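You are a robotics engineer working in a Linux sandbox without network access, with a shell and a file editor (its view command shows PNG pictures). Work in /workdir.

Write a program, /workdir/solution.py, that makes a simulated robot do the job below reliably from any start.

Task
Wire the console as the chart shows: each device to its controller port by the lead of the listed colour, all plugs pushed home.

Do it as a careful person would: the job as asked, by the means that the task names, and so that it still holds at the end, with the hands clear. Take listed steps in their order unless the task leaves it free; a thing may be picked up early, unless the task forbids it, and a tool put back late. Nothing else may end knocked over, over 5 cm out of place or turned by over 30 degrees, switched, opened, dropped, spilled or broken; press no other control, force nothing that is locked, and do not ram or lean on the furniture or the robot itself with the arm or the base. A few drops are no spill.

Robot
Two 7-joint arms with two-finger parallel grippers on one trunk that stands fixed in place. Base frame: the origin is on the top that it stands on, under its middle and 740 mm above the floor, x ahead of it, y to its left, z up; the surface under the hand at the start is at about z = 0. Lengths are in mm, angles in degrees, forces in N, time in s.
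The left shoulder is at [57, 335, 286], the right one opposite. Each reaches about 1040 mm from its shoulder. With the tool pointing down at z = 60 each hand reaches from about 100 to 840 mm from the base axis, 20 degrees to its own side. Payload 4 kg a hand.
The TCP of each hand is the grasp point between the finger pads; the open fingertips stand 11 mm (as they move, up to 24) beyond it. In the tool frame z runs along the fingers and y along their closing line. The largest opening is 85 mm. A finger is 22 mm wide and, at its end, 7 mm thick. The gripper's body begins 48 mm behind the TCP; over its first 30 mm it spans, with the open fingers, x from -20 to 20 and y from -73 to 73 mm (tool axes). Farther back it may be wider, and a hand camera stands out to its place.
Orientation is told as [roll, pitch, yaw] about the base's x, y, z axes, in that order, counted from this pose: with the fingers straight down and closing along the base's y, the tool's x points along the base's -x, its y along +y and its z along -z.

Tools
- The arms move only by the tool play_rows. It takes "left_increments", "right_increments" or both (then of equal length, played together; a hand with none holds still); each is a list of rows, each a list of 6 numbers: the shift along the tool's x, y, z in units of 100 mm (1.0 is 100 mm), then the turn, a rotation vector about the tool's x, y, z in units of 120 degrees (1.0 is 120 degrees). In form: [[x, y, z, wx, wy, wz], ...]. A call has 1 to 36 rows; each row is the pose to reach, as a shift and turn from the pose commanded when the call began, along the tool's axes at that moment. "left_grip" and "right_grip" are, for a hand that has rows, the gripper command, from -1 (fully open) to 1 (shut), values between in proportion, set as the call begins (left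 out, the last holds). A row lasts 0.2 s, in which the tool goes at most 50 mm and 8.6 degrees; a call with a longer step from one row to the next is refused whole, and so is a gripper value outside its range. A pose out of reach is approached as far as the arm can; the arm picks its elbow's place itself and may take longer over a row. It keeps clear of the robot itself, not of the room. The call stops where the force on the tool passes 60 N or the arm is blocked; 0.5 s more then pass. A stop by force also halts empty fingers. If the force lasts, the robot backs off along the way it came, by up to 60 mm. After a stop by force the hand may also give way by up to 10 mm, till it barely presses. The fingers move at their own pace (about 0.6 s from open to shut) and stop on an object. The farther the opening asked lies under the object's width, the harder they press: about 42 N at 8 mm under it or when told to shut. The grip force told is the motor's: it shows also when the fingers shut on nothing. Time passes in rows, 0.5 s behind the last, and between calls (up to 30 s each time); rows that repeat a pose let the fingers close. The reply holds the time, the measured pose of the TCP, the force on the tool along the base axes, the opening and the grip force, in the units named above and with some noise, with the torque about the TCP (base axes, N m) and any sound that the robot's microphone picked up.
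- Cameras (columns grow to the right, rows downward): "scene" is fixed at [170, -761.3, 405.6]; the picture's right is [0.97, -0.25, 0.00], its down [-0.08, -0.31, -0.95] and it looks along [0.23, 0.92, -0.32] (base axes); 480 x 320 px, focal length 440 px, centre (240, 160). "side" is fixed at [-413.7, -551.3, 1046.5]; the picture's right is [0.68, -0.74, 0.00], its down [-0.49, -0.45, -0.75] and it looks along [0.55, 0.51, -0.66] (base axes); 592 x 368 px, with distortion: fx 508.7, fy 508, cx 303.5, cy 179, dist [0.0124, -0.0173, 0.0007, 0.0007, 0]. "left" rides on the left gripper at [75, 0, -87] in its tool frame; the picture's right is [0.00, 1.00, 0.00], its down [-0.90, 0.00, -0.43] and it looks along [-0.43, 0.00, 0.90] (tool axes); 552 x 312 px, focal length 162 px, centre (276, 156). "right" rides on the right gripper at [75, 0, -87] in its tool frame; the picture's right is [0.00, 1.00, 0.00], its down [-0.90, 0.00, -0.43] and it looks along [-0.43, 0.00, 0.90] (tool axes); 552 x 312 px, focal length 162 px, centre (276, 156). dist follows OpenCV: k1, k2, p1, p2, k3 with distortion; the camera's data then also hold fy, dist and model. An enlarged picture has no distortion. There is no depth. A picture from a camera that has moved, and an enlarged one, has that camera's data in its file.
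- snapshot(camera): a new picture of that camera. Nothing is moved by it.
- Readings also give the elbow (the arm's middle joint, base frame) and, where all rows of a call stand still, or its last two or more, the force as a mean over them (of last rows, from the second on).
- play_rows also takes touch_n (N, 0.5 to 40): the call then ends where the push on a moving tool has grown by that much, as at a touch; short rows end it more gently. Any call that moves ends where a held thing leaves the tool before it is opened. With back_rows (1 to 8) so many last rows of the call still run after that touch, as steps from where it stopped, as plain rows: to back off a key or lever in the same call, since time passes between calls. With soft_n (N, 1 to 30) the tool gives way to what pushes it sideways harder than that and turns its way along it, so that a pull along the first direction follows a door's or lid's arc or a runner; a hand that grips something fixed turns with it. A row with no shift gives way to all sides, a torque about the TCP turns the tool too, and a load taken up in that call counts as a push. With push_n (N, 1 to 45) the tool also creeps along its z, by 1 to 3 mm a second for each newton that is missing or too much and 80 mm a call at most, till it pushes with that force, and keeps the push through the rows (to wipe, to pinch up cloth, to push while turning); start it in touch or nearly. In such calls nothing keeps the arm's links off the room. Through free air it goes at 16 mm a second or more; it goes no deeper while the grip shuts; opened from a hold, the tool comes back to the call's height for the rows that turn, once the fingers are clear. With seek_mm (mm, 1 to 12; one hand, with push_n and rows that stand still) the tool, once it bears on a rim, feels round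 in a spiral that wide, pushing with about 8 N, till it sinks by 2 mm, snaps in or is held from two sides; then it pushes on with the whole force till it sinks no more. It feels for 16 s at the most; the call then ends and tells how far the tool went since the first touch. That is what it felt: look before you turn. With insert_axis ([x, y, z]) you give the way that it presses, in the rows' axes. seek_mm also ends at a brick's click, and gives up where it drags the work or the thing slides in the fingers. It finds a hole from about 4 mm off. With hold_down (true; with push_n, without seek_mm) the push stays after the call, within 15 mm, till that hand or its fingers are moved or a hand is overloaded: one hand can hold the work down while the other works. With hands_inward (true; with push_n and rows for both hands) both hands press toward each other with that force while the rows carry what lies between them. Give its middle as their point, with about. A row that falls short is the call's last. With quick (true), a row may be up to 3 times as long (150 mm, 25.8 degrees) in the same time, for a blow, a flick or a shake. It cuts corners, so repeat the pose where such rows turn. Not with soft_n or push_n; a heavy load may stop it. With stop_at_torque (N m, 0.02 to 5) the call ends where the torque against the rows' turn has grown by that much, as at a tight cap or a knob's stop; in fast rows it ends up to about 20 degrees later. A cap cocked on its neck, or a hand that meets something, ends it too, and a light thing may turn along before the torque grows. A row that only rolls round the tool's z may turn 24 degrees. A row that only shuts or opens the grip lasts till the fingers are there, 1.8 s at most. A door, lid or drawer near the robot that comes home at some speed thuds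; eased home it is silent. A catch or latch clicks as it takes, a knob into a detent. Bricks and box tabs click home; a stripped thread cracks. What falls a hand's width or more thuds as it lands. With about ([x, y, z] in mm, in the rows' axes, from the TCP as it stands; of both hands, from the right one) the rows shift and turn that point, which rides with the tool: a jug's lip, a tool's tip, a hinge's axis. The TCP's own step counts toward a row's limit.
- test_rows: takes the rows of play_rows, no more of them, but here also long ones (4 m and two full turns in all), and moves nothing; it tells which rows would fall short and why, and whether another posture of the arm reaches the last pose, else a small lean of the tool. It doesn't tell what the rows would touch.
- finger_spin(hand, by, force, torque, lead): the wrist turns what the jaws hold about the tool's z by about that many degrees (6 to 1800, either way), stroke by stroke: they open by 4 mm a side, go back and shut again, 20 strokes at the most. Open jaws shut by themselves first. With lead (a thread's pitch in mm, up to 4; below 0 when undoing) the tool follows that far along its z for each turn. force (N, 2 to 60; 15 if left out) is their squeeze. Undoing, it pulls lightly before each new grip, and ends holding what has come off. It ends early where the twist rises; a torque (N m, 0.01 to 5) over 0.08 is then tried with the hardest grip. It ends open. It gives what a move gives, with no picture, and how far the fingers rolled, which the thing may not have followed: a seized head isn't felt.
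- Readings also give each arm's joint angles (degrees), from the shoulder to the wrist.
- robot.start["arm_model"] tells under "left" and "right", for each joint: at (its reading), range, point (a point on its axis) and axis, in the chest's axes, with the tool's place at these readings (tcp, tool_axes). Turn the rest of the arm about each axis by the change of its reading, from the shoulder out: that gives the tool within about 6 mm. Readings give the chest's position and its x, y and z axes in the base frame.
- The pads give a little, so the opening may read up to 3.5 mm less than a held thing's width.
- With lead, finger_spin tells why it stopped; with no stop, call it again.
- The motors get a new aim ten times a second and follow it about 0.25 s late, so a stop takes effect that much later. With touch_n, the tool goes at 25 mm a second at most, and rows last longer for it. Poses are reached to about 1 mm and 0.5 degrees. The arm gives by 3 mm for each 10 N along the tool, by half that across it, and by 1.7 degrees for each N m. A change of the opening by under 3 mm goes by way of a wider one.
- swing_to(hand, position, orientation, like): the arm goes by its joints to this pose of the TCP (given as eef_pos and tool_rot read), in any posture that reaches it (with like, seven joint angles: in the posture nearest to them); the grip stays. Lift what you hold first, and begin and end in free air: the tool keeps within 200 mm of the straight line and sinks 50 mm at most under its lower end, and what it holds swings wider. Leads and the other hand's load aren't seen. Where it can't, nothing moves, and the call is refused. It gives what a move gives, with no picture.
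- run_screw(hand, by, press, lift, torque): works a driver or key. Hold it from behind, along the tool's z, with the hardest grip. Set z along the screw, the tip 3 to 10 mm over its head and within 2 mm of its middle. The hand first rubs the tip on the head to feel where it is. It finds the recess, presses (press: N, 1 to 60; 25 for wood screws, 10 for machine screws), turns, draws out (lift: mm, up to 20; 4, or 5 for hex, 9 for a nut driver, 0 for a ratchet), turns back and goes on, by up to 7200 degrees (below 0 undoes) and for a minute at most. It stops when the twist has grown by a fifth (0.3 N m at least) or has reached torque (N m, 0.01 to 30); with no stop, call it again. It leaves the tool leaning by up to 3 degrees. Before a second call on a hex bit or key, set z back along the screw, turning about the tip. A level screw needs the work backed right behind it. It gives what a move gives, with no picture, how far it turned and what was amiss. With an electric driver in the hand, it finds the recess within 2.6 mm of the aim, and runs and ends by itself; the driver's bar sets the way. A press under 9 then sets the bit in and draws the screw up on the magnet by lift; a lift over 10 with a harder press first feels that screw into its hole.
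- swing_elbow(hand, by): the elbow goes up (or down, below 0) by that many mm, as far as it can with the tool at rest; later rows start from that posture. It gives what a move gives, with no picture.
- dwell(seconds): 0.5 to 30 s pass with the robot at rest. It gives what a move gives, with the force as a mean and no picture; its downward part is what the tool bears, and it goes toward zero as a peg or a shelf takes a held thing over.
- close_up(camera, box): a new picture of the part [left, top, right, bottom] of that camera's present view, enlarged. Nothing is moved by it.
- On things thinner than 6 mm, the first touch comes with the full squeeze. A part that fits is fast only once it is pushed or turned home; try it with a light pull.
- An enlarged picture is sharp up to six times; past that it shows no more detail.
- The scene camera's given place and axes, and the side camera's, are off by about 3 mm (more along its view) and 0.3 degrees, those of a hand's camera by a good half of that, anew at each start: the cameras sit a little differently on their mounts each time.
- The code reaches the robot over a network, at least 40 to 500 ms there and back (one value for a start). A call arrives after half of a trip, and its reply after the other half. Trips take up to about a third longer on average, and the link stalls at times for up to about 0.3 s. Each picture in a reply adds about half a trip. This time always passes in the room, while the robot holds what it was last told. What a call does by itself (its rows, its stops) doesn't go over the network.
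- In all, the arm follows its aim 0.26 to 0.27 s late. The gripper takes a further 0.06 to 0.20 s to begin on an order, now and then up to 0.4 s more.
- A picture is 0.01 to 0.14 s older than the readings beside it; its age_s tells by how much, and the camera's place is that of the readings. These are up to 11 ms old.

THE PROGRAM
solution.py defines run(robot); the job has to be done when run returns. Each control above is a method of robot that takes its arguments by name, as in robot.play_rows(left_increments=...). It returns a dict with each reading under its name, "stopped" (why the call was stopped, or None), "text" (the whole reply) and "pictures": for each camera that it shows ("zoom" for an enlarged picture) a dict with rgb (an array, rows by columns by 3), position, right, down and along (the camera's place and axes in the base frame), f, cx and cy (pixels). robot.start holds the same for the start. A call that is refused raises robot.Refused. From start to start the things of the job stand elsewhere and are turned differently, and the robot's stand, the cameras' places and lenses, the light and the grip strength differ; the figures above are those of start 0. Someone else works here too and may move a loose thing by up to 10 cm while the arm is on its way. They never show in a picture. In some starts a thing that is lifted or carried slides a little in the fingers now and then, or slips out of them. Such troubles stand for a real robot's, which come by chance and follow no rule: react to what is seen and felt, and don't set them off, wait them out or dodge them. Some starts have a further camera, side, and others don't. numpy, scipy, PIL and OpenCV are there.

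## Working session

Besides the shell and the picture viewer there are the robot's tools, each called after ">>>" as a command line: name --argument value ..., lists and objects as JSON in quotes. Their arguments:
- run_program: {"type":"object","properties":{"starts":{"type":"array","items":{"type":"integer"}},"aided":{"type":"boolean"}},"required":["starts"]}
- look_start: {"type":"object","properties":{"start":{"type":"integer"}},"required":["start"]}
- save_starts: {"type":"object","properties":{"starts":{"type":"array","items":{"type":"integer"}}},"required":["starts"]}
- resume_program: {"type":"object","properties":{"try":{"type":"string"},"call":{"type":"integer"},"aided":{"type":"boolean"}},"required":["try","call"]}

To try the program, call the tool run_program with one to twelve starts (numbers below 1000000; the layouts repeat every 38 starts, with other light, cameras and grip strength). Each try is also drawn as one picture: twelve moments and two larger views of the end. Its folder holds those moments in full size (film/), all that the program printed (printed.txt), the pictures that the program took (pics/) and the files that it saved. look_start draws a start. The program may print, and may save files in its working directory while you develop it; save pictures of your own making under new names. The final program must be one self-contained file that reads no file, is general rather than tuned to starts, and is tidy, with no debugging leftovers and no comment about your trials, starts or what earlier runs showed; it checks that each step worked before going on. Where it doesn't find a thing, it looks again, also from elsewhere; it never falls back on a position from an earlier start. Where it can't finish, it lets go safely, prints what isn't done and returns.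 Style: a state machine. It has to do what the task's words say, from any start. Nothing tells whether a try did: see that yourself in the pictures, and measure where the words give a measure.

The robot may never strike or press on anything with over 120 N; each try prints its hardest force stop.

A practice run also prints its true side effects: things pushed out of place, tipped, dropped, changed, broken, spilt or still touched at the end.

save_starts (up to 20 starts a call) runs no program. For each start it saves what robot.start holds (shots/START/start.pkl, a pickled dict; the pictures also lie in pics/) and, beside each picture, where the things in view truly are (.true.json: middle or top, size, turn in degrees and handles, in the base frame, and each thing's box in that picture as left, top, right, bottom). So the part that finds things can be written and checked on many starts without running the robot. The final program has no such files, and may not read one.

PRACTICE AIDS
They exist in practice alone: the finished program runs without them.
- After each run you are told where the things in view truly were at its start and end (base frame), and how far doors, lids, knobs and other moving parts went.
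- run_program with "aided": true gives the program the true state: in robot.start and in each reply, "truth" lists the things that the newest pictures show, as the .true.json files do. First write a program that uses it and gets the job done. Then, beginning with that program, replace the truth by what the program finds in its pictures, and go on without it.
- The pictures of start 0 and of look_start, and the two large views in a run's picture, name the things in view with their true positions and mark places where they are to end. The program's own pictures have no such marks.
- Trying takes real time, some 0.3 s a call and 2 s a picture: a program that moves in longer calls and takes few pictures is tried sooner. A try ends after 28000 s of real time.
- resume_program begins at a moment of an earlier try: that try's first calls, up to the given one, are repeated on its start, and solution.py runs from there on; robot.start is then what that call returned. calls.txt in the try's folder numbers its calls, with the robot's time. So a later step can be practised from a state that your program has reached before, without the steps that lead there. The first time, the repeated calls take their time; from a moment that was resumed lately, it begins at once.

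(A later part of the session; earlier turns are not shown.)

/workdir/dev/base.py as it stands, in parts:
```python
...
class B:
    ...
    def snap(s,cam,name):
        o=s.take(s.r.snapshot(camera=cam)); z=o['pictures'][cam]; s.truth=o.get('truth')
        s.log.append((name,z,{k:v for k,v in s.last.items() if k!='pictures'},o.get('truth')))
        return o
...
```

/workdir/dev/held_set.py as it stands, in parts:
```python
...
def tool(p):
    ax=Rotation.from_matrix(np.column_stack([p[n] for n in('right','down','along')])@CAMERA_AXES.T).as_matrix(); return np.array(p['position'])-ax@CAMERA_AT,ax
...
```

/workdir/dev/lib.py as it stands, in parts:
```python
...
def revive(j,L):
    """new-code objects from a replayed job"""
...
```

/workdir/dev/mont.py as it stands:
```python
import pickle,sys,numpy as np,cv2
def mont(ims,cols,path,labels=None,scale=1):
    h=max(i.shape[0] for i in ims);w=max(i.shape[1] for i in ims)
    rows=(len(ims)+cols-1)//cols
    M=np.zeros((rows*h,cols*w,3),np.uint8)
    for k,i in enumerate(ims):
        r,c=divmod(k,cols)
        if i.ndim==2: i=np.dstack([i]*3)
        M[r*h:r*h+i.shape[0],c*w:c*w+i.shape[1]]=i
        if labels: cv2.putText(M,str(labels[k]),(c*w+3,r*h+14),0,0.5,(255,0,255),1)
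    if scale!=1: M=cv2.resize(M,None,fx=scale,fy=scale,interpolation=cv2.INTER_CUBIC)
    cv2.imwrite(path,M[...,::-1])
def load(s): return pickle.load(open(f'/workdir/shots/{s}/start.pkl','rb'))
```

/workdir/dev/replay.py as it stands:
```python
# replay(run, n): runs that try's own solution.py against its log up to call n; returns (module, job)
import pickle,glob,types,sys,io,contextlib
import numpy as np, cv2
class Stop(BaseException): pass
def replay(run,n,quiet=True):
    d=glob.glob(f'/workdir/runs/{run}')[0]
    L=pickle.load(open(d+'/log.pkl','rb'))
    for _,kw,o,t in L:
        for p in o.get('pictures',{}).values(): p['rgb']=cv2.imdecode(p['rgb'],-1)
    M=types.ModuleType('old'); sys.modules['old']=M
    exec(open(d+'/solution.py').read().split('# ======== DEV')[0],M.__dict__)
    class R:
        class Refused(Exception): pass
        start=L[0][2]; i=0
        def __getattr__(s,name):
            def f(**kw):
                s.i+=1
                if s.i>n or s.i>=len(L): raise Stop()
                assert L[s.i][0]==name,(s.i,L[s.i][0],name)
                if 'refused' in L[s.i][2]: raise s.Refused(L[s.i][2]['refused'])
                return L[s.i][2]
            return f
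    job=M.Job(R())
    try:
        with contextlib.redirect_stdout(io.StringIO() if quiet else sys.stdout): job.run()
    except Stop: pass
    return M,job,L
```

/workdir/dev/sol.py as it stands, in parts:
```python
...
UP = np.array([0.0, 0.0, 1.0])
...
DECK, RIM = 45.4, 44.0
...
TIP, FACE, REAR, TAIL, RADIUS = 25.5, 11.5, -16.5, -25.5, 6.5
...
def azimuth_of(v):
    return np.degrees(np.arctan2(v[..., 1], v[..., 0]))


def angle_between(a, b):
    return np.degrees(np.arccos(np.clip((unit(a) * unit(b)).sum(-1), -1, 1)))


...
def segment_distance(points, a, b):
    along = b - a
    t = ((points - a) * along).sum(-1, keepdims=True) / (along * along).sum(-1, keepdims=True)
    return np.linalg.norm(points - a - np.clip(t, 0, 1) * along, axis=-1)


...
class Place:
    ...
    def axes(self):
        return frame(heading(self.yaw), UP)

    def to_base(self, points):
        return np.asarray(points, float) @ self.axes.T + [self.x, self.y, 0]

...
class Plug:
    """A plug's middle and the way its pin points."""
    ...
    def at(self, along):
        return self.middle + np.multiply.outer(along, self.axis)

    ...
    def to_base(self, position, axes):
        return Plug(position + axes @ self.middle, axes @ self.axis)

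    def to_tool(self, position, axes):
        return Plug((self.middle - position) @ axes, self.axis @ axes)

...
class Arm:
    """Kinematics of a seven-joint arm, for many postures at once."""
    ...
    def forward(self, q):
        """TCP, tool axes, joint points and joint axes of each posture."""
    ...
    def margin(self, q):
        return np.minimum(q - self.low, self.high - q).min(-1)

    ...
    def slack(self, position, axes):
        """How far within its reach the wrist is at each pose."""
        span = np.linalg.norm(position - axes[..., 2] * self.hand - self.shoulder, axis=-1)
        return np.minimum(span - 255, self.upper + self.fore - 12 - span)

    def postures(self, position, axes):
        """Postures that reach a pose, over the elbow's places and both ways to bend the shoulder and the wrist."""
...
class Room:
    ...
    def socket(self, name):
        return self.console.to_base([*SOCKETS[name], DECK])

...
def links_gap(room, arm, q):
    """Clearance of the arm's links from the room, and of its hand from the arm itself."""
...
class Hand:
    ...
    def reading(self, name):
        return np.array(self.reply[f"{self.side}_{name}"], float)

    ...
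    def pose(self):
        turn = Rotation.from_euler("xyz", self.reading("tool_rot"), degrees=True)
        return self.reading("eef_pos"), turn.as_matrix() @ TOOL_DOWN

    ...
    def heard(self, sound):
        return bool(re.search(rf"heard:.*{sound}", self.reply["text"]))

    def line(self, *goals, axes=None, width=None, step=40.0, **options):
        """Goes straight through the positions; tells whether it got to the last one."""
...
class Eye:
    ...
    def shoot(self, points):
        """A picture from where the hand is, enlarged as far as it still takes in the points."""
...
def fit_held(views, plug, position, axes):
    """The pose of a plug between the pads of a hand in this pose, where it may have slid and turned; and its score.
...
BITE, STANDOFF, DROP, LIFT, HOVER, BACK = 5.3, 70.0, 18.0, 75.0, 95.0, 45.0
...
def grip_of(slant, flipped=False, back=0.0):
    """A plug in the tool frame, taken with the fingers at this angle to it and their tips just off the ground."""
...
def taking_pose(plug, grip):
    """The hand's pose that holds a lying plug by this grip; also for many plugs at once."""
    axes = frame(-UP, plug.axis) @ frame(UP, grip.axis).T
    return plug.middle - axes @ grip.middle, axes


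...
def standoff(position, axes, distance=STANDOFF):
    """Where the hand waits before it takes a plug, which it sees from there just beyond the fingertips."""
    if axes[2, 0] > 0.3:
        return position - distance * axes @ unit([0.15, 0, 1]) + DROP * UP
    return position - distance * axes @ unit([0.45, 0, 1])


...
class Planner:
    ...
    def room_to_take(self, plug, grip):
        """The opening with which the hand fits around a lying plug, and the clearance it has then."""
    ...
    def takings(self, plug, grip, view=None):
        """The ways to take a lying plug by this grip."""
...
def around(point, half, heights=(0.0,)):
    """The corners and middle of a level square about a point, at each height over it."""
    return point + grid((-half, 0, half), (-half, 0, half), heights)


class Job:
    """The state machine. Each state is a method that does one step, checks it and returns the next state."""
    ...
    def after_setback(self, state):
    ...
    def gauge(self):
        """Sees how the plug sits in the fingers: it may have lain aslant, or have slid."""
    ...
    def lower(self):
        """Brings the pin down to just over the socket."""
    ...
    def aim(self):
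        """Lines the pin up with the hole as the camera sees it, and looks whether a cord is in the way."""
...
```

```bash
cd /workdir/dev; cat > swings2.py <<'E'
import pickle,numpy as np
from lib import *
out,start=pickle.load(open('/tmp/swings.pkl','rb')); arm=Arm(start,'left')
rows=[]
for s in out:
    leg=np.linspace(s['q0'],s['like'],25); tcp,tool,J,A=arm.forward(leg)
    dev=segment_distance(tcp,tcp[0],tcp[-1]+1e-3).max(); sink=min(tcp[0,2],tcp[-1,2])-tcp[:,2].min()
    wrist=J[:,5]; elbow=J[:,3]
    turn=np.degrees(Rotation.from_matrix(tool[0].T@tool[-1]).magnitude())
    rows.append(dict(ref=s['res'] is None,dev=dev,sink=sink,dq=np.abs(s['like']-s['q0']).max(),margin=arm.margin(s['like']),q4=s['like'][3],q4max=leg[:,3].max(),q6=np.abs(s['like'][5]),q6min=np.abs(leg[:,5]).min(),q6max=np.abs(leg[:,5]).max(),q2=np.abs(s['like'][1]),
      dist=np.linalg.norm(tcp[0]-tcp[-1]),z0=tcp[0,2],z1=tcp[-1,2],zmin=tcp[:,2].min(),wz=wrist[:,2].min(),wz1=wrist[-1,2],ez=elbow[:,2].min(),turn=turn,w=s['w'],
      wsh=np.linalg.norm(wrist-arm.shoulder,axis=1).min(),wmast=np.linalg.norm(wrist[:,:2],axis=1).min(),wbase=np.linalg.norm(wrist[:,:2]-arm.shoulder[:2],axis=1).min(),tbase=np.linalg.norm(tcp[:,:2]-arm.shoulder[:2],axis=1).min(),
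      wsink=min(wrist[0,2],wrist[-1,2])-wrist[:,2].min(),t=s['t']))
K=[k for k in rows[0] if k!='ref']; X=np.array([[r[k] for k in K] for r in rows]); y=np.array([r['ref'] for r in rows])
for i,k in enumerate(K):
    qs=np.percentile(X[:,i],np.linspace(0,100,11)); b=np.clip(np.searchsorted(qs,X[:,i])-1,0,9)
    print(f'{k:7}',' '.join(f'{qs[j+1]:5.0f}:{100*y[b==j].mean():2.0f}' if (b==j).any() else '' for j in range(10)))
pickle.dump((K,X,y),open('/tmp/sw2.pkl','wb'))
E
python swings2.py; python -c "import sklearn" 2>&1
```

```text
dev         3: 1     7: 2    11: 5    15: 7    19: 7    25:13    32:17    41:23    54:35   183:14
sink        0:12            1:10    34:12
dq         20: 0    29: 1    36: 6    42: 7    48:18    56:14    64:16    77:17   111:15   298:29
margin     12:28    18:18    22:14    24:10    26:11    29: 9    32:14    37:11    43: 7    68: 1
q4         77:10    86: 4    94: 4   101: 8   108: 6   114:13   119:13   123:15   131:18   140:31
q4max      84: 8    95: 0   104: 5   111: 3   116:12   120:11   124:12   130: 9   137:30   140:34
q6         26:44    42:27    53: 8    64: 6    70: 3    74: 5    81: 4    86: 7    94: 7   112:10
q6min       1:62    27:16    44: 1    53: 3    62: 7    68: 3    73:10    80: 5    88: 9   108: 6
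q6max      37:56    54:17    67: 4    72: 2    76: 7    81: 4    86: 7    92: 5    96:11   112: 9
q2          5:24     9:11    14:11    19: 8    24: 8    28: 9    33:16    39:15    49:14    89: 8
dist       55: 5    88:13   113:12   138:22   157:10   179: 8   212: 4   260: 7   321:11   604:29
z0        101:29   169:11   187: 2   232: 1   243: 0   283:11   333: 8   367:22   520:18   718:19
z1         92: 4   171:13   191:10   233: 6   243: 2   283:15   333: 7   411:12   520:23   718:31
zmin       91: 6   100:30   163: 7   172:15   185: 2   230: 1   274:15   321: 3   450:11   714:32
wz        277:16   340:19   399: 8   424: 5   435:13   487:12   539: 6   584:28   644: 5   877: 9
wz1       367: 5   423: 7   444:14   496:16   539:14   550: 3   589:16   637:19   720:17   879:10
ez        520:17   563:16   598:22   623:10   639:12   655:11   669: 8   683: 4   697: 9   706:14
turn       12: 1    22: 7    35: 8    43:11    51: 9    62:18    79:17    94:14   131:13   180:25
w          13:16    13:21     13:30    13:20    22:10    22: 0    22: 0    26: 0    27: 0
wsh       291:34   328:29   358: 9   375:14   398: 8   424:13   459: 3   501: 5   546: 0   712: 8
wmast     123: 4   168:15   205: 9   260:24   301:20   345: 8   398:16   458: 8   528: 5   783:11
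wbase     150:39   200: 8   225:21   255:16   293:15   326: 6   355: 6   392: 3   449: 6   678: 1
tbase     206: 4   248:13   274:10   300: 6   327:17   357:15   393:20   443:12   492:12   883:14
wsink       0:12            48:11
t           0:100     2: 0     2: 0     3: 0     4: 0     4: 0     5: 0     6: 0     8: 0    35: 0
Traceback (most recent call last):
  File "<string>", line 1, in <module>
    import sklearn
ModuleNotFoundError: No module named 'sklearn'
```

```bash
cd /workdir/dev; cat > swings3.py <<'E'
import pickle,numpy as np
from lib import *
np.set_printoptions(precision=0,suppress=True,linewidth=200)
out,start=pickle.load(open('/tmp/swings.pkl','rb')); K,X,y=pickle.load(open('/tmp/sw2.pkl','rb')); F=dict(zip(K,X.T))
first=np.array([i==0 or out[i-1]['res'] is not None or out[i-1]['run']!=s['run'] for i,s in enumerate(out)])
cross=np.array([s['q0'][5]*s['like'][5]<0 for s in out])
print('first',first.sum(),y[first].mean(),'cross',(cross&first).sum(),y[cross&first].mean(),'nocross',y[~cross&first].mean())
def tab(m):
    print('n',m.sum(),'refused',y[m].sum())
    for i,k in enumerate(K):
        if k=='t': continue
        x=X[m,i]; qs=np.percentile(x,np.linspace(0,100,9)); b=np.clip(np.searchsorted(qs,x)-1,0,7)
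        print(f'{k:7}',' '.join(f'{qs[j+1]:5.0f}:{100*y[m][b==j].mean():2.0f}' if (b==j).any() else '' for j in range(8)))
for s,f,c,r,dev in zip(out,first,cross,y,F['dev']):
    if f and r: print(s['run'][:3],s['run'][9:],s['i'],s['q0'],s['like'],round(dev))
E
python swings3.py | head -120
```

```text
first 2798 0.036454610436025735 cross 205 0.2780487804878049 nocross 0.017354415734670267
011 0 77 [  -1.   49.   36.  138.  -57.   76. -162.] [ -75.   36. -110.   88.   -1.  100.  -98.] 52
011 0 135 [  76.   42.  -24.  101. -101.  -67. -134.] [  90.   61.  -47.   84. -112.  -93.   25.] 23
011 1 75 [   7.   53.   46.  136.  -60.   86. -161.] [ -91.   35. -118.   94.   -3.   92. -108.] 51
011 1 163 [-31.  34. -24. 136.  71. -23. -10.] [ 19.   1. -19. 128.  55.  39.  34.] 18
011 10 36 [ 61. -37. -10. 137. -98. -10. -99.] [  57.  -20.    6.  113.  -52.   53. -104.] 52
011 10 97 [ 66. -43. -11. 130.  81.  20.  74.] [ 60. -27.   5. 109. 126. -48.  70.] 60
011 13 32 [-16.  48.  21. 114. 131. -80.  -5.] [ -35.    1.    0.   89.  148. -104.  111.] 51
011 13 88 [ 79. -38. -22. 132.  86.  58.  56.] [ 43. -35.   1. 115. 125. -42.  64.] 58
011 13 208 [ 20.  35.  25. 117. -67.  73. -28.] [-24.  49. -27.  99.  -5.  68. 143.] 42
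011 4 48 [-42.  50.  12. 103. 141. -82. -12.] [ -57.    5.    0.   85.  148. -105.  113.] 49
011 4 99 [-44.  51.  13. 100. 147. -85.  -8.] [ -64.    7.    0.   83.  150. -109.  118.] 50
011 4 147 [  39.   35.  -33.   79. -152.  -70.  104.] [ 24.  32. -23. 116. -83.  13. 115.] 131
011 4 158 [ 14.  18. -25.  81. -41.  93. -78.] [73. 57. 24. 65. 18. 94. 48.] 46
011 4 163 [ 47.  28.   9.  73. -19.  96.  -9.] [82. 61. 46. 66.  3. 92. 60.] 21
011 6 33 [-46.  50.   0. 103. 147. -77. -18.] [ -54.    3.    0.   87.  148. -104.  111.] 51
011 6 97 [-42. -21.  20. 136. 122. -45. -19.] [ -8. -35.  -3. 137.  60.  29.  -8.] 60
011 6 197 [  -6.   59.  -63.  139. -111.  -95.  -18.] [  64.    6.    0.  107. -146.  -93. -131.] 43
013 1 36 [ 62.   3. -17. 129.  56.  10. 131.] [ 64.  22.  25. 124. 100. -29. 107.] 41
013 1 92 [   7.   53.   47.  136.  -60.   86. -161.] [  22.  -29.   21.   95.  -19.   92. -126.] 56
013 1 129 [ 34.  29. -17. 109. -44.  24. -95.] [ 45.   7. -24. 123. -79. -14. -84.] 31
013 1 159 [ 76. -12.  39. 129. -51.  32. -98.] [  51.   18.  -31.  117.  -82.  -22. -106.] 38
013 1 162 [ 82.  16.  27. 118. -95.  24. -74.] [  90.   32.    0.  113.  -87.  -36. -131.] 18
013 1 351 [-22. -23. -13. 137. 111. -33. -39.] [ -0. -33. -24. 131.  41.  21. -62.] 48
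013 1 363 [ -3. -31. -18. 136.  96.  -2.  18.] [ 16. -24. -29. 119.  60.  46.  73.] 31
013 11 60 [ 57.  56. -41. 115.  69. -19.  -2.] [ 33.  32. -34. 126. 105. -32.  55.] 26
013 11 171 [  2. -15.  -5. 137. 114. -23.  62.] [ 30.  -8. -20. 137.  70.  24.  55.] 37
013 11 257 [ 37.  44.   7. 137. -98. -50.  -0.] [  40.  -12.  -27.  118. -149.  -62.  -79.] 59
013 11 264 [  49.   -5.  -31.  137. -125.  -22.  -78.] [ 36.  -3. -12. 137. -67.  21. -75.] 37
013 11 266 [  48.   -7.  -30.  137. -120.  -27.  -67.] [ 34.  -3.  -1. 137. -60.  30. -58.] 57
013 12 35 [ 32. -11. -26.  79.  -0.  92.   4.] [  51.   13.  -31.   65.  -23.   86. -122.] 21
013 12 111 [ 91. -27. -23. 105.  75. 101.  91.] [ 45. -53. -15. 129.  83.   2.  98.] 49
013 12 113 [105. -39. -18. 118.  84.  72.  83.] [ 95. -45.   7. 128. 106.   4.  77.] 36
013 12 115 [ 68. -41. -26. 121.  90.  34.  77.] [ 44. -46. -24. 122. 106.  -8.  71.] 19
013 12 117 [ 59. -40. -31. 122.  93.  20.  86.] [ 29. -23. -23.  92. 125. -70.  62.] 79
013 12 119 [ 58. -36. -33. 117.  93.  18.  95.] [ 38. -35. -23. 105. 121. -39.  68.] 40
013 14 38 [ 79.   1.   2. 131.  53.  12. 131.] [ 66.  22.  25. 123.  97. -24. 102.] 40
013 14 303 [ 81.  12.   8. 115.  76.  11.  87.] [ 74.  20.  24. 107. 100. -33.  87.] 18
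013 14 342 [ 18.  -6.   4. 129. 122. -21.  56.] [ 45.   2. -12. 134.  86.  23.  55.] 34
013 14 428 [-22. -43. -13. 137. 116. -26. -59.] [ -5. -44. -22. 135.  47.  14. -78.] 37
013 14 442 [-21. -45. -22. 137. 100. -13. -80.] [  -1.  -39.  -27.  127.   34.   28. -106.] 56
013 22 95 [ 19. -17. -69. 135.  75.  22. 124.] [ -4. -13. -38. 137. 120. -39. 129.] 39
013 22 102 [ 18.   1. -59. 123.  27.  43.  36.] [ -4.  33. -38. 111. -13.  61. -53.] 8
013 22 169 [-24.  -1.   6. 133.  87. -46. -49.] [ -6. -18. -12. 122.  42.  17. -71.] 50
013 3 152 [-46. -19.  35. 119. -25.  73. -92.] [ -7.  39. -32.  95.   9.  85. -21.] 51
013 7 34 [ 57. -45. -25. 136.  88.  31.  87.] [ 41. -27.   0. 109. 126. -57.  74.] 50
013 7 102 [ 94.  -4.  -5. 110.  16.  41. 152.] [ 83.   1.   5. 131.  59.   9. 129.] 30
013 7 312 [  11.   53.   86.  130.  -51.   81. -151.] [-34.  30.  31. 126. -38.  59. -12.] 21
013 9 35 [ 34.  10. -60. 101.  36.  48. 130.] [ 17.  -3. -51. 137.  84.   5. 124.] 55
013 9 155 [-29. -19.  37. 118. -24.  75. -89.] [ 45.  28. -21. 114.  38.  70.  27.] 44
013 9 191 [ -0.  62. -54. 139.  64.  93. 152.] [ 45. -10. -32. 116.  30.  78.  77.] 46
013 9 273 [  44.   48.   34.  138. -104.  -31.    7.] [ 27.   5.  60. 137. -50.  28.  18.] 58
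013 9 410 [  26.   45.   17.  125. -107.  -45.   17.] [-12.  -2.  24. 137. -58.  27.  -6.] 54
013 9 413 [ 20.  18.  15. 137. -99. -26.   4.] [ -7.   2.  23. 137. -53.  28. -10.] 40
015 0 147 [ -3.  36. -33. 106.  27.  45. -14.] [ -19.   -3.    0.   80.  -44.   92. -107.] 53
015 0 198 [ 32. -16. -39. 129.  35.  25. 120.] [ 30.  -2. -34. 130.  77.  -0. 110.] 24
015 0 201 [ 50.  15. -37. 120.  93.  26.  76.] [ 36.  30. -20. 118.  87. -26. 135.] 13
015 0 371 [  1.   6. -10. 131.  65. -12. -73.] [  7.  -7. -13. 110.   9.  33. -99.] 59
015 0 388 [  4.   1. -10. 121.  43.  -3. -80.] [-21.   3. -35.  90.  -0.  43. -85.] 46
015 0 508 [ -5. -19.   9. 137. 114. -47. -38.] [ 26. -37.  -6. 135.  45.  20. -65.] 59
015 0 511 [-16. -19.  -8.  92. 153. -84.  45.] [-14. -46.   4. 111. 127. -49.  67.] 26
015 0 516 [-26. -34.   8.  97. 158. -95.  47.] [-21. -58.  16. 115. 136. -59.  51.] 23
015 0 522 [ -65.  -38.   28.  115.  109. -109.   79.] [ 10. -74.   7. 137. 102.  -8.  52.] 49
015 0 524 [-43. -42.  22. 128.  91. -81.  80.] [-19. -65.  -5. 137.  93. -14.  81.] 28
015 0 527 [-49. -57.  20. 137.  97. -70.  89.] [ 26. -62. -21. 136.  46.  45.  76.] 50
015 12 35 [ 31. -11. -26.  78.  -1.  92.   4.] [  53.   13.  -30.   63.  -22.   87. -123.] 21
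015 12 113 [ 32. -37. -38. 108.  43.  71.  97.] [ 45. -54. -26. 137.  81.  12.  83.] 54
015 12 115 [ 81. -37. -28. 123.  74.  65.  76.] [ 67. -44.  -1. 131.  98. -13.  79.] 39
015 12 117 [ 47. -48. -35. 130.  89.  19.  70.] [ 35. -27. -15. 106. 119. -63.  64.] 47
015 12 264 [ 45.  45.  20. 134. -98. -42.   6.] [ 21.  -3.  46. 137. -53.  31. -24.] 52
015 12 272 [  36.   24.   20.  137. -104.  -28.  -12.] [ 11.   5.  33. 137. -52.  29. -36.] 49
015 12 275 [  22.   15.    9.  136. -112.  -25.   -6.] [ -4.   3.  15. 137. -57.  26. -18.] 51
015 12 278 [  25.   10.   18.  137. -100.  -10.  -10.] [ 22.   1.  33. 137. -65.  22. -25.] 20
015 12 360 [  53.   48.   35.  132. -103.  -30.   12.] [ 43.  -3.  66. 137. -52.  29.  24.] 55
015 12 368 [  59.   24.   38.  137. -106.  -25.   18.] [ 44.   0.  53. 137. -41.  26.  27.] 59
015 22 117 [ 47.   6. -10. 117. -60.  26.  48.] [  54.   22.  -23.  112. -104.  -15.    6.] 43
015 22 176 [ 52.  50.  -2.  91. 129. -65. -42.] [ 31.  -4.   0. 117. 137. -47.  74.] 37
015 4 149 [-29. -12.  33. 114. -29.  73. -90.] [ 20.  35. -35. 105.  47.  78.  27.] 54
015 5 85 [ 71.  28.  -3. 113.  66.  28. -13.] [ 60.  43.  15. 107.  77. -28. -57.] 6
015 5 144 [ 56.  25.  24. 124.  90. -28. 115.] [ 57.  -0.   3. 118.  33.  15.  70.] 52
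015 5 151 [ 56.  -4.  10. 133.  53. -10.  79.] [ 51. -10.  -3. 106.   9.  31.  52.] 45
015 5 172 [ 39.  57. -31.  97.  72. -18. -21.] [ 22.  31. -33. 105. 116. -51.  14.] 51
015 5 274 [-22. -18.  37. 117. -22.  83. -79.] [ 35.  40. -31.  93.  38.  86.  20.] 60
015 5 330 [-27.  52.  10.  98. 115. -72. -30.] [-28.   9.   0.  67. 149. -90.  64.] 41
015 5 333 [-21.  14.   8. 123. 101. -44.   9.] [  4.  -6.  -3. 126.  69.  15.  47.] 39
015 5 337 [-57. -26.  11. 123. 152. -70.  74.] [ -30.  -21.   35.   92.  137.  -96. -104.] 13
015 5 371 [ 39.   2.  26. 136. 132. -31.  60.] [ 70.  12.  23. 137.  80.   9.  57.] 28
015 5 373 [ 34. -26.  18. 137. 113. -21.  42.] [ 55. -32.   5. 125.  42.  30.  21.] 57
015 5 384 [ 35. -37.  -3. 136.  90.   6.  26.] [ 39. -33. -15. 120.  58.  36.   2.] 14
015 5 405 [ 35.  59. -36.  94.  95. -16. -38.] [ 39.   8. -37. 125.  71.  25.  10.] 29
015 5 431 [ 14.  39. -48. 120.  70. -32.  19.] [ 10. -17. -60. 129.  50.  13.  49.] 15
015 5 436 [ 23. -36. -26. 134. 103. -23.  24.] [ 37. -49. -41. 136.  61.  40.  47.] 50
015 5 497 [-47.  19. -22. 134. -37.  14.  88.] [ -28.   24.  -33.  131. -100.  -23.   64.] 34
015 5 513 [-50.  45.  -4. 124. 103. -54. -14.] [  4. -20.  14. 123. 151. -67.  79.] 53
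015 6 92 [-25.  -4.  -0. 137. 106. -13.  52.] [-16. -15. -17. 136.  62.  23.  78.] 30
015 6 173 [ 39.  20. -14. 122.  29.   1. -38.] [ 46.  42.  -0. 107.  80. -21. -52.] 33
015 6 177 [ 47.  31.  -4. 109. -32.  12.  38.] [  56.   43.   15.  107. -101.   30.  124.] 32
015 6 210 [  81.   74.   22.   42.   34.   79. -110.] [ 76.  86.  17.  44.  87. 105. -58.] 38
015 6 229 [ -15.  -29.   26.  123.  -11.   57. -136.] [ 39.  26. -22. 117.  47.  65.  36.] 38
015 6 460 [-55. -28. -66. 119.  22.  88.  70.] [-54.  -3. -40. 118. -11.  73.  19.] 24
015 6 504 [-35. -13.  26. 115. -29.  73. -91.] [ -3.  38. -33.  99.   6.  81. -26.] 35
015 8 32 [ 52.  -3. -18.  73.   6.  93.  -8.] [  58.   13.  -31.   64.  -20.   84. -128.] 20
015 8 274 [  50.   50.   29.  113. -101.  -33.   28.] [ 30.  11.  39. 126. -61.  37. -12.] 38
```

```bash
cd /workdir/dev; cat > t_why.py <<'E'
from lib import *
from replay import replay
import sys
for a in sys.argv[1:]:
    r,n=a.split(':'); r=r.replace('_','_start')
    M,j,L=replay(r,int(n)); room,hand,pl=revive(j,L)
    for p in j.plugs:
        p=Plug(p.middle,p.axis); print(a,np.round(p.middle),round(azimuth_of(p.axis)))
        for slant in (30,35,42,50,56):
            import sol; sol.PLUGGING_SLANTS=(35,30,42,50,56)
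            g=grip_of(slant); pos,ax=taking_pose(p,g); w,gap=pl.room_to_take(p,g)
            out=[]
            for P in (pos,standoff(pos,ax),standoff(pos,ax,38),pos+75*UP):
                q=hand.arm.postures(P,ax); out.append((round(float(hand.arm.slack(P,ax))),len(q),round(links_gap(room,hand.arm,q).max()) if len(q) else None))
            print('   ',slant,round(gap,1),out,len(pl.takings(p,g)))
E
time python t_why.py 015_22:375 015_4:172 015_4:239 015_4:252 015_5:464 015_5:477 015_12:62 015_6:187 015_2:332 015_0:316
```

```text
Still running in the background as job /tmp/bash_jobs.1000/3c624955104e (pid 6469).
```

```bash
cat /tmp/bash_jobs.1000/3c624955104e/stdout; kill -- -$(cat /tmp/bash_jobs.1000/3c624955104e/pid); df -h /tmp | tail -1; nproc; free -m
```

```text
/dev/vda        252G  4.4G   77G   6% /
2
               total        used        free      shared  buff/cache   available
Mem:            3987         912        2834          13         484        3074
Swap:              0           0           0
```

```bash
cd /workdir/dev; cat > snap.py <<'E'
# snap.py RUN_START : replays a try once and saves the job's state at each state change to /tmp/st/RUN/<call>_<state>.pkl
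import os; os.environ['OMP_NUM_THREADS']=os.environ['OPENBLAS_NUM_THREADS']='1'
import pickle,glob,types,sys,io,contextlib,dataclasses
import numpy as np, cv2
class Stop(BaseException): pass
def plain(x):
    if type(x).__module__=='old':
        return ('@',type(x).__name__,{k:plain(v) for k,v in x.__dict__.items() if k not in('robot','arm','room','hand','table','planner','eye','chart_view','colours','dice','points')})
    if isinstance(x,dict): return type(x)({k:plain(v) for k,v in x.items() if k!='pictures'})
    if isinstance(x,(list,tuple)): return type(x)(plain(v) for v in x)
    return x
def main(run):
    d=f'/workdir/runs/{run}'; out=f'/tmp/st/{run}'; os.makedirs(out,exist_ok=True)
    L=pickle.load(open(d+'/log.pkl','rb'))
    M=types.ModuleType('old'); sys.modules['old']=M
    exec(open(d+'/solution.py').read().split('# ======== DEV')[0],M.__dict__)
    def dec(o): return {**o,'pictures':{k:{**p,'rgb':cv2.imdecode(p['rgb'],-1)} for k,p in o.get('pictures',{}).items()}}
    class R:
        class Refused(Exception): pass
        start=dec(L[0][2]); i=0
        def __getattr__(s,name):
            def f(**kw):
                s.i+=1
                if s.i>=len(L) or L[s.i][0]!=name: raise Stop()
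                if 'refused' in L[s.i][2]: raise s.Refused(L[s.i][2]['refused'])
                return dec(L[s.i][2])
            return f
    r=R(); job=M.Job(r); state=job.make_room
    try:
        with contextlib.redirect_stdout(io.StringIO()):
            while state:
                if state.__name__ not in('make_room','seek_console','seek_chart','study_console','choose','lower','sweep'):
                    big=state.__name__ in('approach','lay_down','hoist')
                    J=plain(job)
                    if not big: J[2]['view']=None
                    pickle.dump(dict(job=J,room=plain(job.room),hand=plain(job.hand),eye=dict(mount=job.eye.mount,white=job.eye.white),failed=plain(job.planner.failed),
                        shares={k:(v*255).astype(np.uint8) for k,v in job.table.shares.items()} if big else None,start=plain(L[0][2])),open(f'{out}/{r.i:04}_{state.__name__}.pkl','wb'))
                try: state=state()
                except Exception as e: state=job.after_setback(state)
    except Stop: pass
    print(run,r.i,len(L))
if __name__=='__main__': main(sys.argv[1])
E
cat >> lib.py <<'E'
import sol as _sol
def unplain(x):
    if isinstance(x,tuple) and len(x)==3 and isinstance(x[0],str) and x[0]=='@':
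        o=object.__new__(getattr(_sol,x[1])); o.__dict__.update({k:unplain(v) for k,v in x[2].items()}); return o
    if isinstance(x,dict): return type(x)({k:unplain(v) for k,v in x.items()})
    if isinstance(x,(list,tuple)): return type(x)(unplain(v) for v in x)
    return x
def state(path,robot=None):
    """a Job of the new code in a saved state: state('015_start5/0336_carry')"""
    S=pickle.load(open(glob.glob('/tmp/st/'+path+'*')[0] if path[0]!='/' else path,'rb'))
    class R:
        class Refused(Exception): pass
        start={**S['start'],'pictures':{'left':None}}
    j=Job(robot or R); j.__dict__.update(unplain(S['job'])[2] if isinstance(unplain(S['job']),tuple) else unplain(S['job']).__dict__)
    j.room.__dict__.update(unplain(S['room']).__dict__); j.hand.__dict__.update(unplain(S['hand']).__dict__); j.eye.__dict__.update(S['eye']); j.planner.failed=unplain(S['failed'])
    if S['shares']: j.table.shares={k:v.astype(np.float32)/255 for k,v in S['shares'].items()}
    return j
E
(time (for s in 5 8 6 0 22 12 2 4; do echo 015_start$s; done | xargs -P2 -n1 python snap.py)) > /tmp/snap.log 2>&1 &
sleep 60; ls /tmp/st/*| head -50; cat src/f_plugs.py
```

```text
/tmp/st/015_start5:
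0018_survey.pkl
0021_find_plug.pkl
0023_approach.pkl
0027_take.pkl
0032_hoist.pkl
0037_carry.pkl
0039_gauge.pkl
0044_aim.pkl
0045_feel.pkl
0047_push.pkl
0048_let_go.pkl
0051_find_plug.pkl
0054_approach.pkl
0058_take.pkl
0063_carry.pkl
0063_throw.pkl
0067_gauge.pkl
0072_aim.pkl
0073_feel.pkl
0076_push.pkl
0077_draw_back.pkl
0080_gauge.pkl
0083_lay_down.pkl
0094_find_plug.pkl
0096_approach.pkl
0098_take.pkl
0103_carry.pkl
0103_throw.pkl
0106_gauge.pkl
0111_aim.pkl
0112_feel.pkl
0115_push.pkl
0116_let_go.pkl
0119_survey.pkl
0122_find_plug.pkl
0124_approach.pkl
0128_take.pkl
0133_hoist.pkl
0138_carry.pkl
0140_gauge.pkl
0143_lay_down.pkl

/tmp/st/015_start8:
0018_survey.pkl
0021_find_plug.pkl
0023_approach.pkl
0024_take.pkl
0029_hoist.pkl
0041_carry.pkl


# ---------------------------------------------------------------- the plugs

# Points on and around a plug's outline: along its axis, across it, and the weight of its colour there.
OUTLINE = np.vstack([np.c_[points, np.full(len(points), weight / len(points))] for weight, points in (
    (0.40, grid((-12, -7, -2.5, 2, 7), (-5.2, 0, 5.2))),
    (0.20, grid((FACE - 1.3,), (-4.5, -2, 2, 4.5))),
    (0.15, grid((REAR + 1.3,), (-5, 5))),
    (0.25, np.vstack([grid((-19, -21.5, -24), (-1.4, 1.4)), grid((-28, -31), (0,))])),
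    (-0.40, grid((-12, -7, -2.5, 2, 7), (-7.8, 7.8))),
    (-0.25, grid((FACE + 1.3, FACE + 4), (-4.7, 4.7))),
    (-0.15, grid((FACE + 3, 19, 29, 33), (0,))),
    (-0.20, grid((REAR - 1.5, -23), (-5.8, 5.8))))])


# The edges of a plug: along its axis, out from it, the angle round it from the side that faces the camera,
# the edge's normal (along and out), and its weight. Angles over 90 are the far rims of the body's ends.
EDGES = np.vstack([np.c_[points, np.full(len(points), weight / len(points))] for weight, points in (
    (0.18, grid((FACE - 0.1,), (6.2,), np.linspace(-66, 66, 7), (1,), (0,))),
    (0.08, grid((FACE - 0.1,), (6.2,), (-150, -128, 128, 150), (1,), (0,))),
    (0.18, grid((REAR + 0.1,), (6.2,), np.linspace(-66, 66, 7), (-1,), (0,))),
    (0.10, grid((REAR + 0.1,), (6.2,), (-134, -120, 120, 134), (-1,), (0,))),
    (0.08, grid((19, 22.5), (1.75,), (-90, 90), (0,), (1,))),
    (0.20, grid((TIP - 0.1,), (0.6,), (-90, 0, 90), (1,), (0,))),
    (0.06, grid((-23,), (3.0,), (-90, 90), (0,), (1,))),
    (0.12, grid((TAIL,), (2.6,), (-60, 0, 60), (-1,), (0,))))])


def plug_scores(view, colour, middles, axes):
    """How well plugs in these poses match the picture (1 at best)."""
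    sight = unit(middles - view.position)
    side = unit(np.cross(axes, sight))
    cosine = np.abs((axes * sight).sum(-1, keepdims=True))
    along, across, weight = OUTLINE.T
    end = np.sign(along) * (np.minimum(np.abs(along - FACE), np.abs(along - REAR)) < 4.5)
    bulge = end * np.sqrt(np.maximum(RADIUS ** 2 - across ** 2, 0)) * cosine / np.sqrt(1.05 - cosine ** 2)
    points = middles[:, None] + (along + bulge)[..., None] * axes[:, None] + across[:, None] * side[:, None]
    pixels = view.project(points)
    return np.where(view.holds(pixels), lookup(view.colours[colour], pixels), 0.5) @ weight


def fit_plug(views, colour, plug, moves, turns, span=1.0):
    """The best pose near the given one, and its score. It may shift along the moves and turn about the turns."""
    ways = len(moves) + len(turns)
    steps = grid(*[np.arange(-2, 3) if ways < 5 else (-1, 0, 1)] * ways)
    for size in span * np.array([2.0, 2.0, 1.5, 1.0, 1.0, 0.6, 0.4, 0.25]):
        middles = plug.middle + size * steps[:, :len(moves)] @ np.reshape(moves, (-1, 3))
        axes = unit(plug.axis + np.cross(size * 0.06 * steps[:, len(moves):] @ np.reshape(turns, (-1, 3)), plug.axis))
        scores = np.mean([plug_scores(view, colour, middles, axes) for view in views], 0)
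        best = scores > scores.max() - 0.003
        plug = Plug(middles[best].mean(0), unit(axes[best].mean(0)))
    return plug, float(scores.max())


def edge_scores(views, middles, axes, reach):
    """How well the edges of plugs in these poses lie within reach of edges in the picture (0.5 is very well).

    Further views show the same plug at the same place of the picture; only the edges that all have count.
    """
    eye = views[0].position
    side = unit(np.cross(axes, middles - eye))
    own_axes = np.stack([axes, np.cross(axes, side), side], 1)
    along, out, angle, normal_along, normal_out, weight = EDGES.T
    hidden = normal_along * (((eye - middles) * axes).sum(1, keepdims=True) - along) < 0
    radial = heading(angle)[:, [2, 0, 1]] * np.where(hidden & (np.abs(angle) > 90), -1, 1)[..., None]
    points = middles[:, None] + (out[:, None] * radial + np.outer(along, [1, 0, 0])) @ own_axes
    normals = (normal_out[:, None] * radial + np.outer(normal_along, [1, 0, 0])) @ own_axes
    pixels = views[0].project(points + np.multiply.outer(reach * np.array([-3, -1, 1, 3]), normals))
    contrasts = np.linalg.norm(np.diff([lookup(view.tones, pixels) for view in views], axis=1), axis=-1)
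    return (contrasts[:, 1] / (contrasts.sum(1) + 0.12)).min(0) @ weight


def fit_held(views, plug, position, axes):
    """The pose of a plug between the pads of a hand in this pose, where it may have slid and turned; and its score.

    Its distance from the camera shows poorly, so it is taken to pass near the same spot of the pads as before.
    """
    hinge, sight = axes[:, 1], unit(plug.middle - views[0].position)
    pivot = plug.at((position + (FINGERTIP - BITE) * axes[:, 2] - plug.middle) @ plug.axis)
    moves = np.array([np.cross(hinge, sight), sight, hinge])
    coarse = grid(np.arange(-12, 12.1, 0.5), np.arange(-6, 7, 3), (-0.5, 0, 0.5), (-3, 0, 3))
    fine = grid(*[np.arange(-2, 3)] * 4) * [0.3, 1.2, 0.25, 1.2]
    fits = []
    for best in np.outer(np.arange(-54, 64, 9), [0, 0, 0, 1]):
        for changes, reach in ((coarse, 0.5), (fine, 0.3), (fine / 2, 0.25), (fine / 4, 0.25)):
            tries = best + changes
            turn = np.radians(tries[:, 3:])
            plugs = Plug(plug.middle + tries[:, :3] @ moves,
                         plug.axis * np.cos(turn) + np.cross(hinge, plug.axis) * np.sin(turn))
            astray = np.cross(plugs.middle - pivot, plugs.axis) @ hinge
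            scores = (edge_scores(views, plugs.middle, plugs.axis, reach)
                      - 0.04 * astray ** 2 / (astray ** 2 + 6) - 0.02 * turn[:, 0] ** 2 / (turn[:, 0] ** 2 + 0.02))
            best = tries[scores.argmax()]
        fits.append((plugs[scores.argmax()], float(scores.max())))
    return max(fits, key=lambda fit: fit[1])


def is_standing(view, plug, colour):
    """Whether the picture shows a plug's body where it stands when it is home."""
    parts = plug.at(FACE - np.array([[2, 4, 6], [14, 18, 22]]))
    return view.holds(view.project(parts)).all() and view.sample(view.colours[colour], parts).mean(1).min() > 0.3


def standing_height(views, plug, colour):
    """How far above this pose a plug is seen to stand in its socket, or None if the socket is empty."""
    if not any(is_standing(view, plug, colour) for view in views):
        return None
    shifts = grid((-1, 0, 1), (-1, 0, 1), np.arange(-2, 14))
    middles, axes = plug.middle + shifts, np.tile(plug.axis, (len(shifts), 1))
    scores = np.mean([edge_scores([view], middles, axes, 0.8) + 0.3 * plug_scores(view, colour, middles, axes)
                      for view in views], 0)
    return shifts[(scores - 0.03 * (shifts[:, 2] > 3)).argmax(), 2]


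def in_plain_sight(view, room, points):
    """Whether nothing known stands between the camera and each point."""
    sight = points[:, None] + np.linspace(0, 0.9, 30)[:, None] ** 2 * (view.position - points)[:, None]
    balls = room.fixed_balls()
    past = segment_distance(balls[:, :3], points[:, None], view.position) - balls[:, 3]
    return (view.sees(points) & (past.min(1) > 0)
            & (np.minimum(room.to_ground(sight), room.to_things(sight)).min(1) > 0))


def find_plugs(view, room):
    """For each colour, the plugs that lie on the table or the console, the clearest first."""
    cell = 1.5
    radius = np.linalg.norm(sheet(*[np.arange(-15, 15.1, cell)] * 2, 0), axis=-1)
    core, around = radius < 5.5, (radius > 9) & (radius < 15)
    kernel = (core / core.sum() - around / around.sum()).astype(np.float32)
    tries = grid(np.arange(-12, 13, 3), (-1.5, 0, 1.5), np.arange(0, 360, 15))
    axes = heading(tries[:, 2])
    shifts = tries[:, :1] * axes + tries[:, 1:2] * np.cross(UP, axes)
    found = []
    for ground, (length, width) in ((0.0, (650, 450)), (DECK, CONSOLE_HALF + 15)):
        plane = room.console.to_base(sheet(np.arange(-length, length, cell), np.arange(-width, width, cell), ground + RADIUS))
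        pixels, seen = view.project(plane), view.sees(plane)
        for colour in COLOURS:
            if colour == "white" and ground:
                continue
            blobs = cv2.filter2D(lookup(view.colours[colour], pixels) * seen, -1, kernel)
            peaks = (blobs > 0.36) & (blobs == cv2.dilate(blobs, np.ones((11, 11))))
            spots = plane[peaks][np.argsort(-blobs[peaks])]
            for spot in spots[(room.ground(spots) == ground) & in_plain_sight(view, room, spots)][:15]:
                scores = plug_scores(view, colour, spot + shifts, axes)
                if scores.max() > 0.4:
                    guess = Plug(spot + shifts[scores.argmax()], axes[scores.argmax()])
                    found.append((colour, *fit_plug([view], colour, guess, np.eye(3)[:2], [UP], 0.6)))
    plugs = {colour: [] for colour in COLOURS}
    for colour, plug, score in sorted(found, key=lambda entry: -entry[2]):
        others = [other.at(np.array([-32.0, -20, -8, 4])) for other in plugs[colour]]
        apart = [segment_distance(other, view.position, plug.middle).min() for other in others]
        if (score > (0.7 if colour == "white" else 0.6) and min(apart, default=99) > 9
                and in_plain_sight(view, room, plug.middle[None])[0]):
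            plugs[colour].append(plug)
    return plugs


def trace_cord(view, room, plug, colour, length):
    """Follows the cord back from a lying plug. Yields each place where it lies alone as a plug that is PINCH ahead."""
    point, way = plug.at(TAIL), azimuth_of(-plug.axis)
    for behind in range(10, length + 1, 10):
        point[2] = max(point[2] - 1.5, room.ground(point) + 2)
        ways = way + np.arange(-40, 41, 4)
        ahead = view.sample(view.colours[colour], point + np.multiply.outer([5, 10, 14, 18], heading(ways))).mean(0)
        if ahead.max() < 0.4 or not view.sees(point):
            return
        way = ways[(ahead - 0.003 * np.abs(ways - way)).argmax()]
        point = point + 10 * heading(way)
        beside = point + np.multiply.outer([-6, 6], heading(way + 90)) + np.multiply.outer([[-8], [0], [8]], heading(way))
        if behind > 10 and clutter(view, room, beside).max() < 0.5:
            yield Plug(point * [1, 1, 0] + (room.ground(point) + RADIUS) * UP - PINCH * heading(way), -heading(way))


def clutter(view, room, points):
    """How far each point on the ground is covered by a lead, as the picture shows it."""
    painted = np.max([view.sample(view.colours[name], points) for name in COLOURS if name != "white"], 0)
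    white = view.sample(view.colours["white"], points) * ~room.on_console(points, 10)
    return np.maximum(painted, white) * view.sees(points)
```

```bash
cd /workdir/dev; cat build.sh; cat > exp3.py <<'E'

# ---- experiment: finding the hole
def _feel(self):
    hand, step = self.hand, self.step
    fw, sw = step.level_axes
    def rel():
        tip = hand.load.plug.to_base(*hand.pose).at(TIP)
        return np.round([DECK - tip[2], *(step.level_axes @ (hand.pose[0] - step.position)), angle_between(hand.pose[1][:, 2], step.axes[:, 2])], 1).tolist()
    def touch(shift):
        above = step.position + 17 * UP + shift
        if hand.pose[0][2] < above[2] - 1.5:
            hand.line(np.r_[hand.aim[0][:2], above[2]], step=10)
        hand.line(above, above, axes=step.axes, step=10)
        hand.line(step.position + shift + 1 * UP, step=2, touch_n=3)
    def regauge():
        hand.line(hand.aim[0] + 12 * UP, step=6)
        hand.line(step.position + HOVER * UP, axes=step.axes, step=25)
        self.gauge(); self.lower(); self.aim()
    prof = []
    for d in (-3, -2, -1, 0, 1, 2, 3):
        touch(d * fw); prof.append((d, rel())); print("X touch", d, rel(), np.round(step.level_axes @ hand.reading("force"), 1))
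    best = max(prof, key=lambda p: p[1][0])[1]
    centre = best[1] * fw
    for d, n in ((3, 3), (-3, 3), (3, 5)):
        step = self.step
        touch(centre + d * fw); r0 = rel(); t0 = hand.reply["time_s"]
        hand.line(*[hand.aim[0]] * 2, push_n=n, seek_mm=4, insert_axis=hand.load.plug.axis.tolist())
        print("X seek", d, n, r0, "->", rel(), round(hand.reply["time_s"] - t0, 1), hand.reply.get("left_mean force"), hand.reply["stopped"])
        hand.line(hand.aim[0] + 12 * UP, step=6)
        hand.line(step.position + HOVER * UP, axes=step.axes, step=25)
        old = hand.load.plug; self.pushes = 0
        first = self.eye.shoot(old.to_base(*hand.pose).at(np.array([TAIL - 8, TIP + 14])))
        hand.line(hand.aim[0] - 25 * UP, step=25)
        plug = old.to_base(*hand.pose)
        plug, score = fit_held([self.eye.shoot(plug.at(np.array([TAIL - 8, TIP + 14]))), first], plug, *hand.pose)
        seen = plug.to_tool(*hand.pose)
        print("X gauge", round(score, 2), np.round(seen.at(TIP) - old.at(TIP), 1), round(angle_between(seen.axis, UP) - angle_between(old.axis, UP)))
    touch(centre)
    hand.line(*[hand.aim[0]] * 2, push_n=4, seek_mm=4, insert_axis=hand.load.plug.axis.tolist())
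    print("X seek", 0, 4, rel(), hand.reply.get("left_mean force"), hand.reply["stopped"])
    for n in (7, 10, 13, 16, 20, 26):
        hand.line(*[hand.aim[0]] * 12, push_n=n, insert_axis=hand.load.plug.axis.tolist())
        print("X push", n, rel(), hand.reply.get("left_mean force"), hand.heard("snap"), hand.reply["stopped"])
        self.eye.shoot(around(self.room.socket(self.socket), 14, (0, 42)))
    return None
Job.feel = _feel
E
cat /tmp/snap.log
```

```text
#!/bin/bash
# build.sh [wrap.py]: with arguments, a dev build (keeps the lines marked '# dev'); without, the final program
cd /workdir/dev
cat src/*.py > sol.py
if [ $# = 0 ]; then grep -v '# dev$' sol.py > ../solution.py; else cp sol.py ../solution.py; fi
for f in "$@"; do cat $f >> ../solution.py; done
python3 -m py_compile ../solution.py; rm -rf ../__pycache__
```

```bash
cd /workdir/dev; cp -r src src_v5; ./build.sh exp3.py wrap.py
```

```text
(no output)
```

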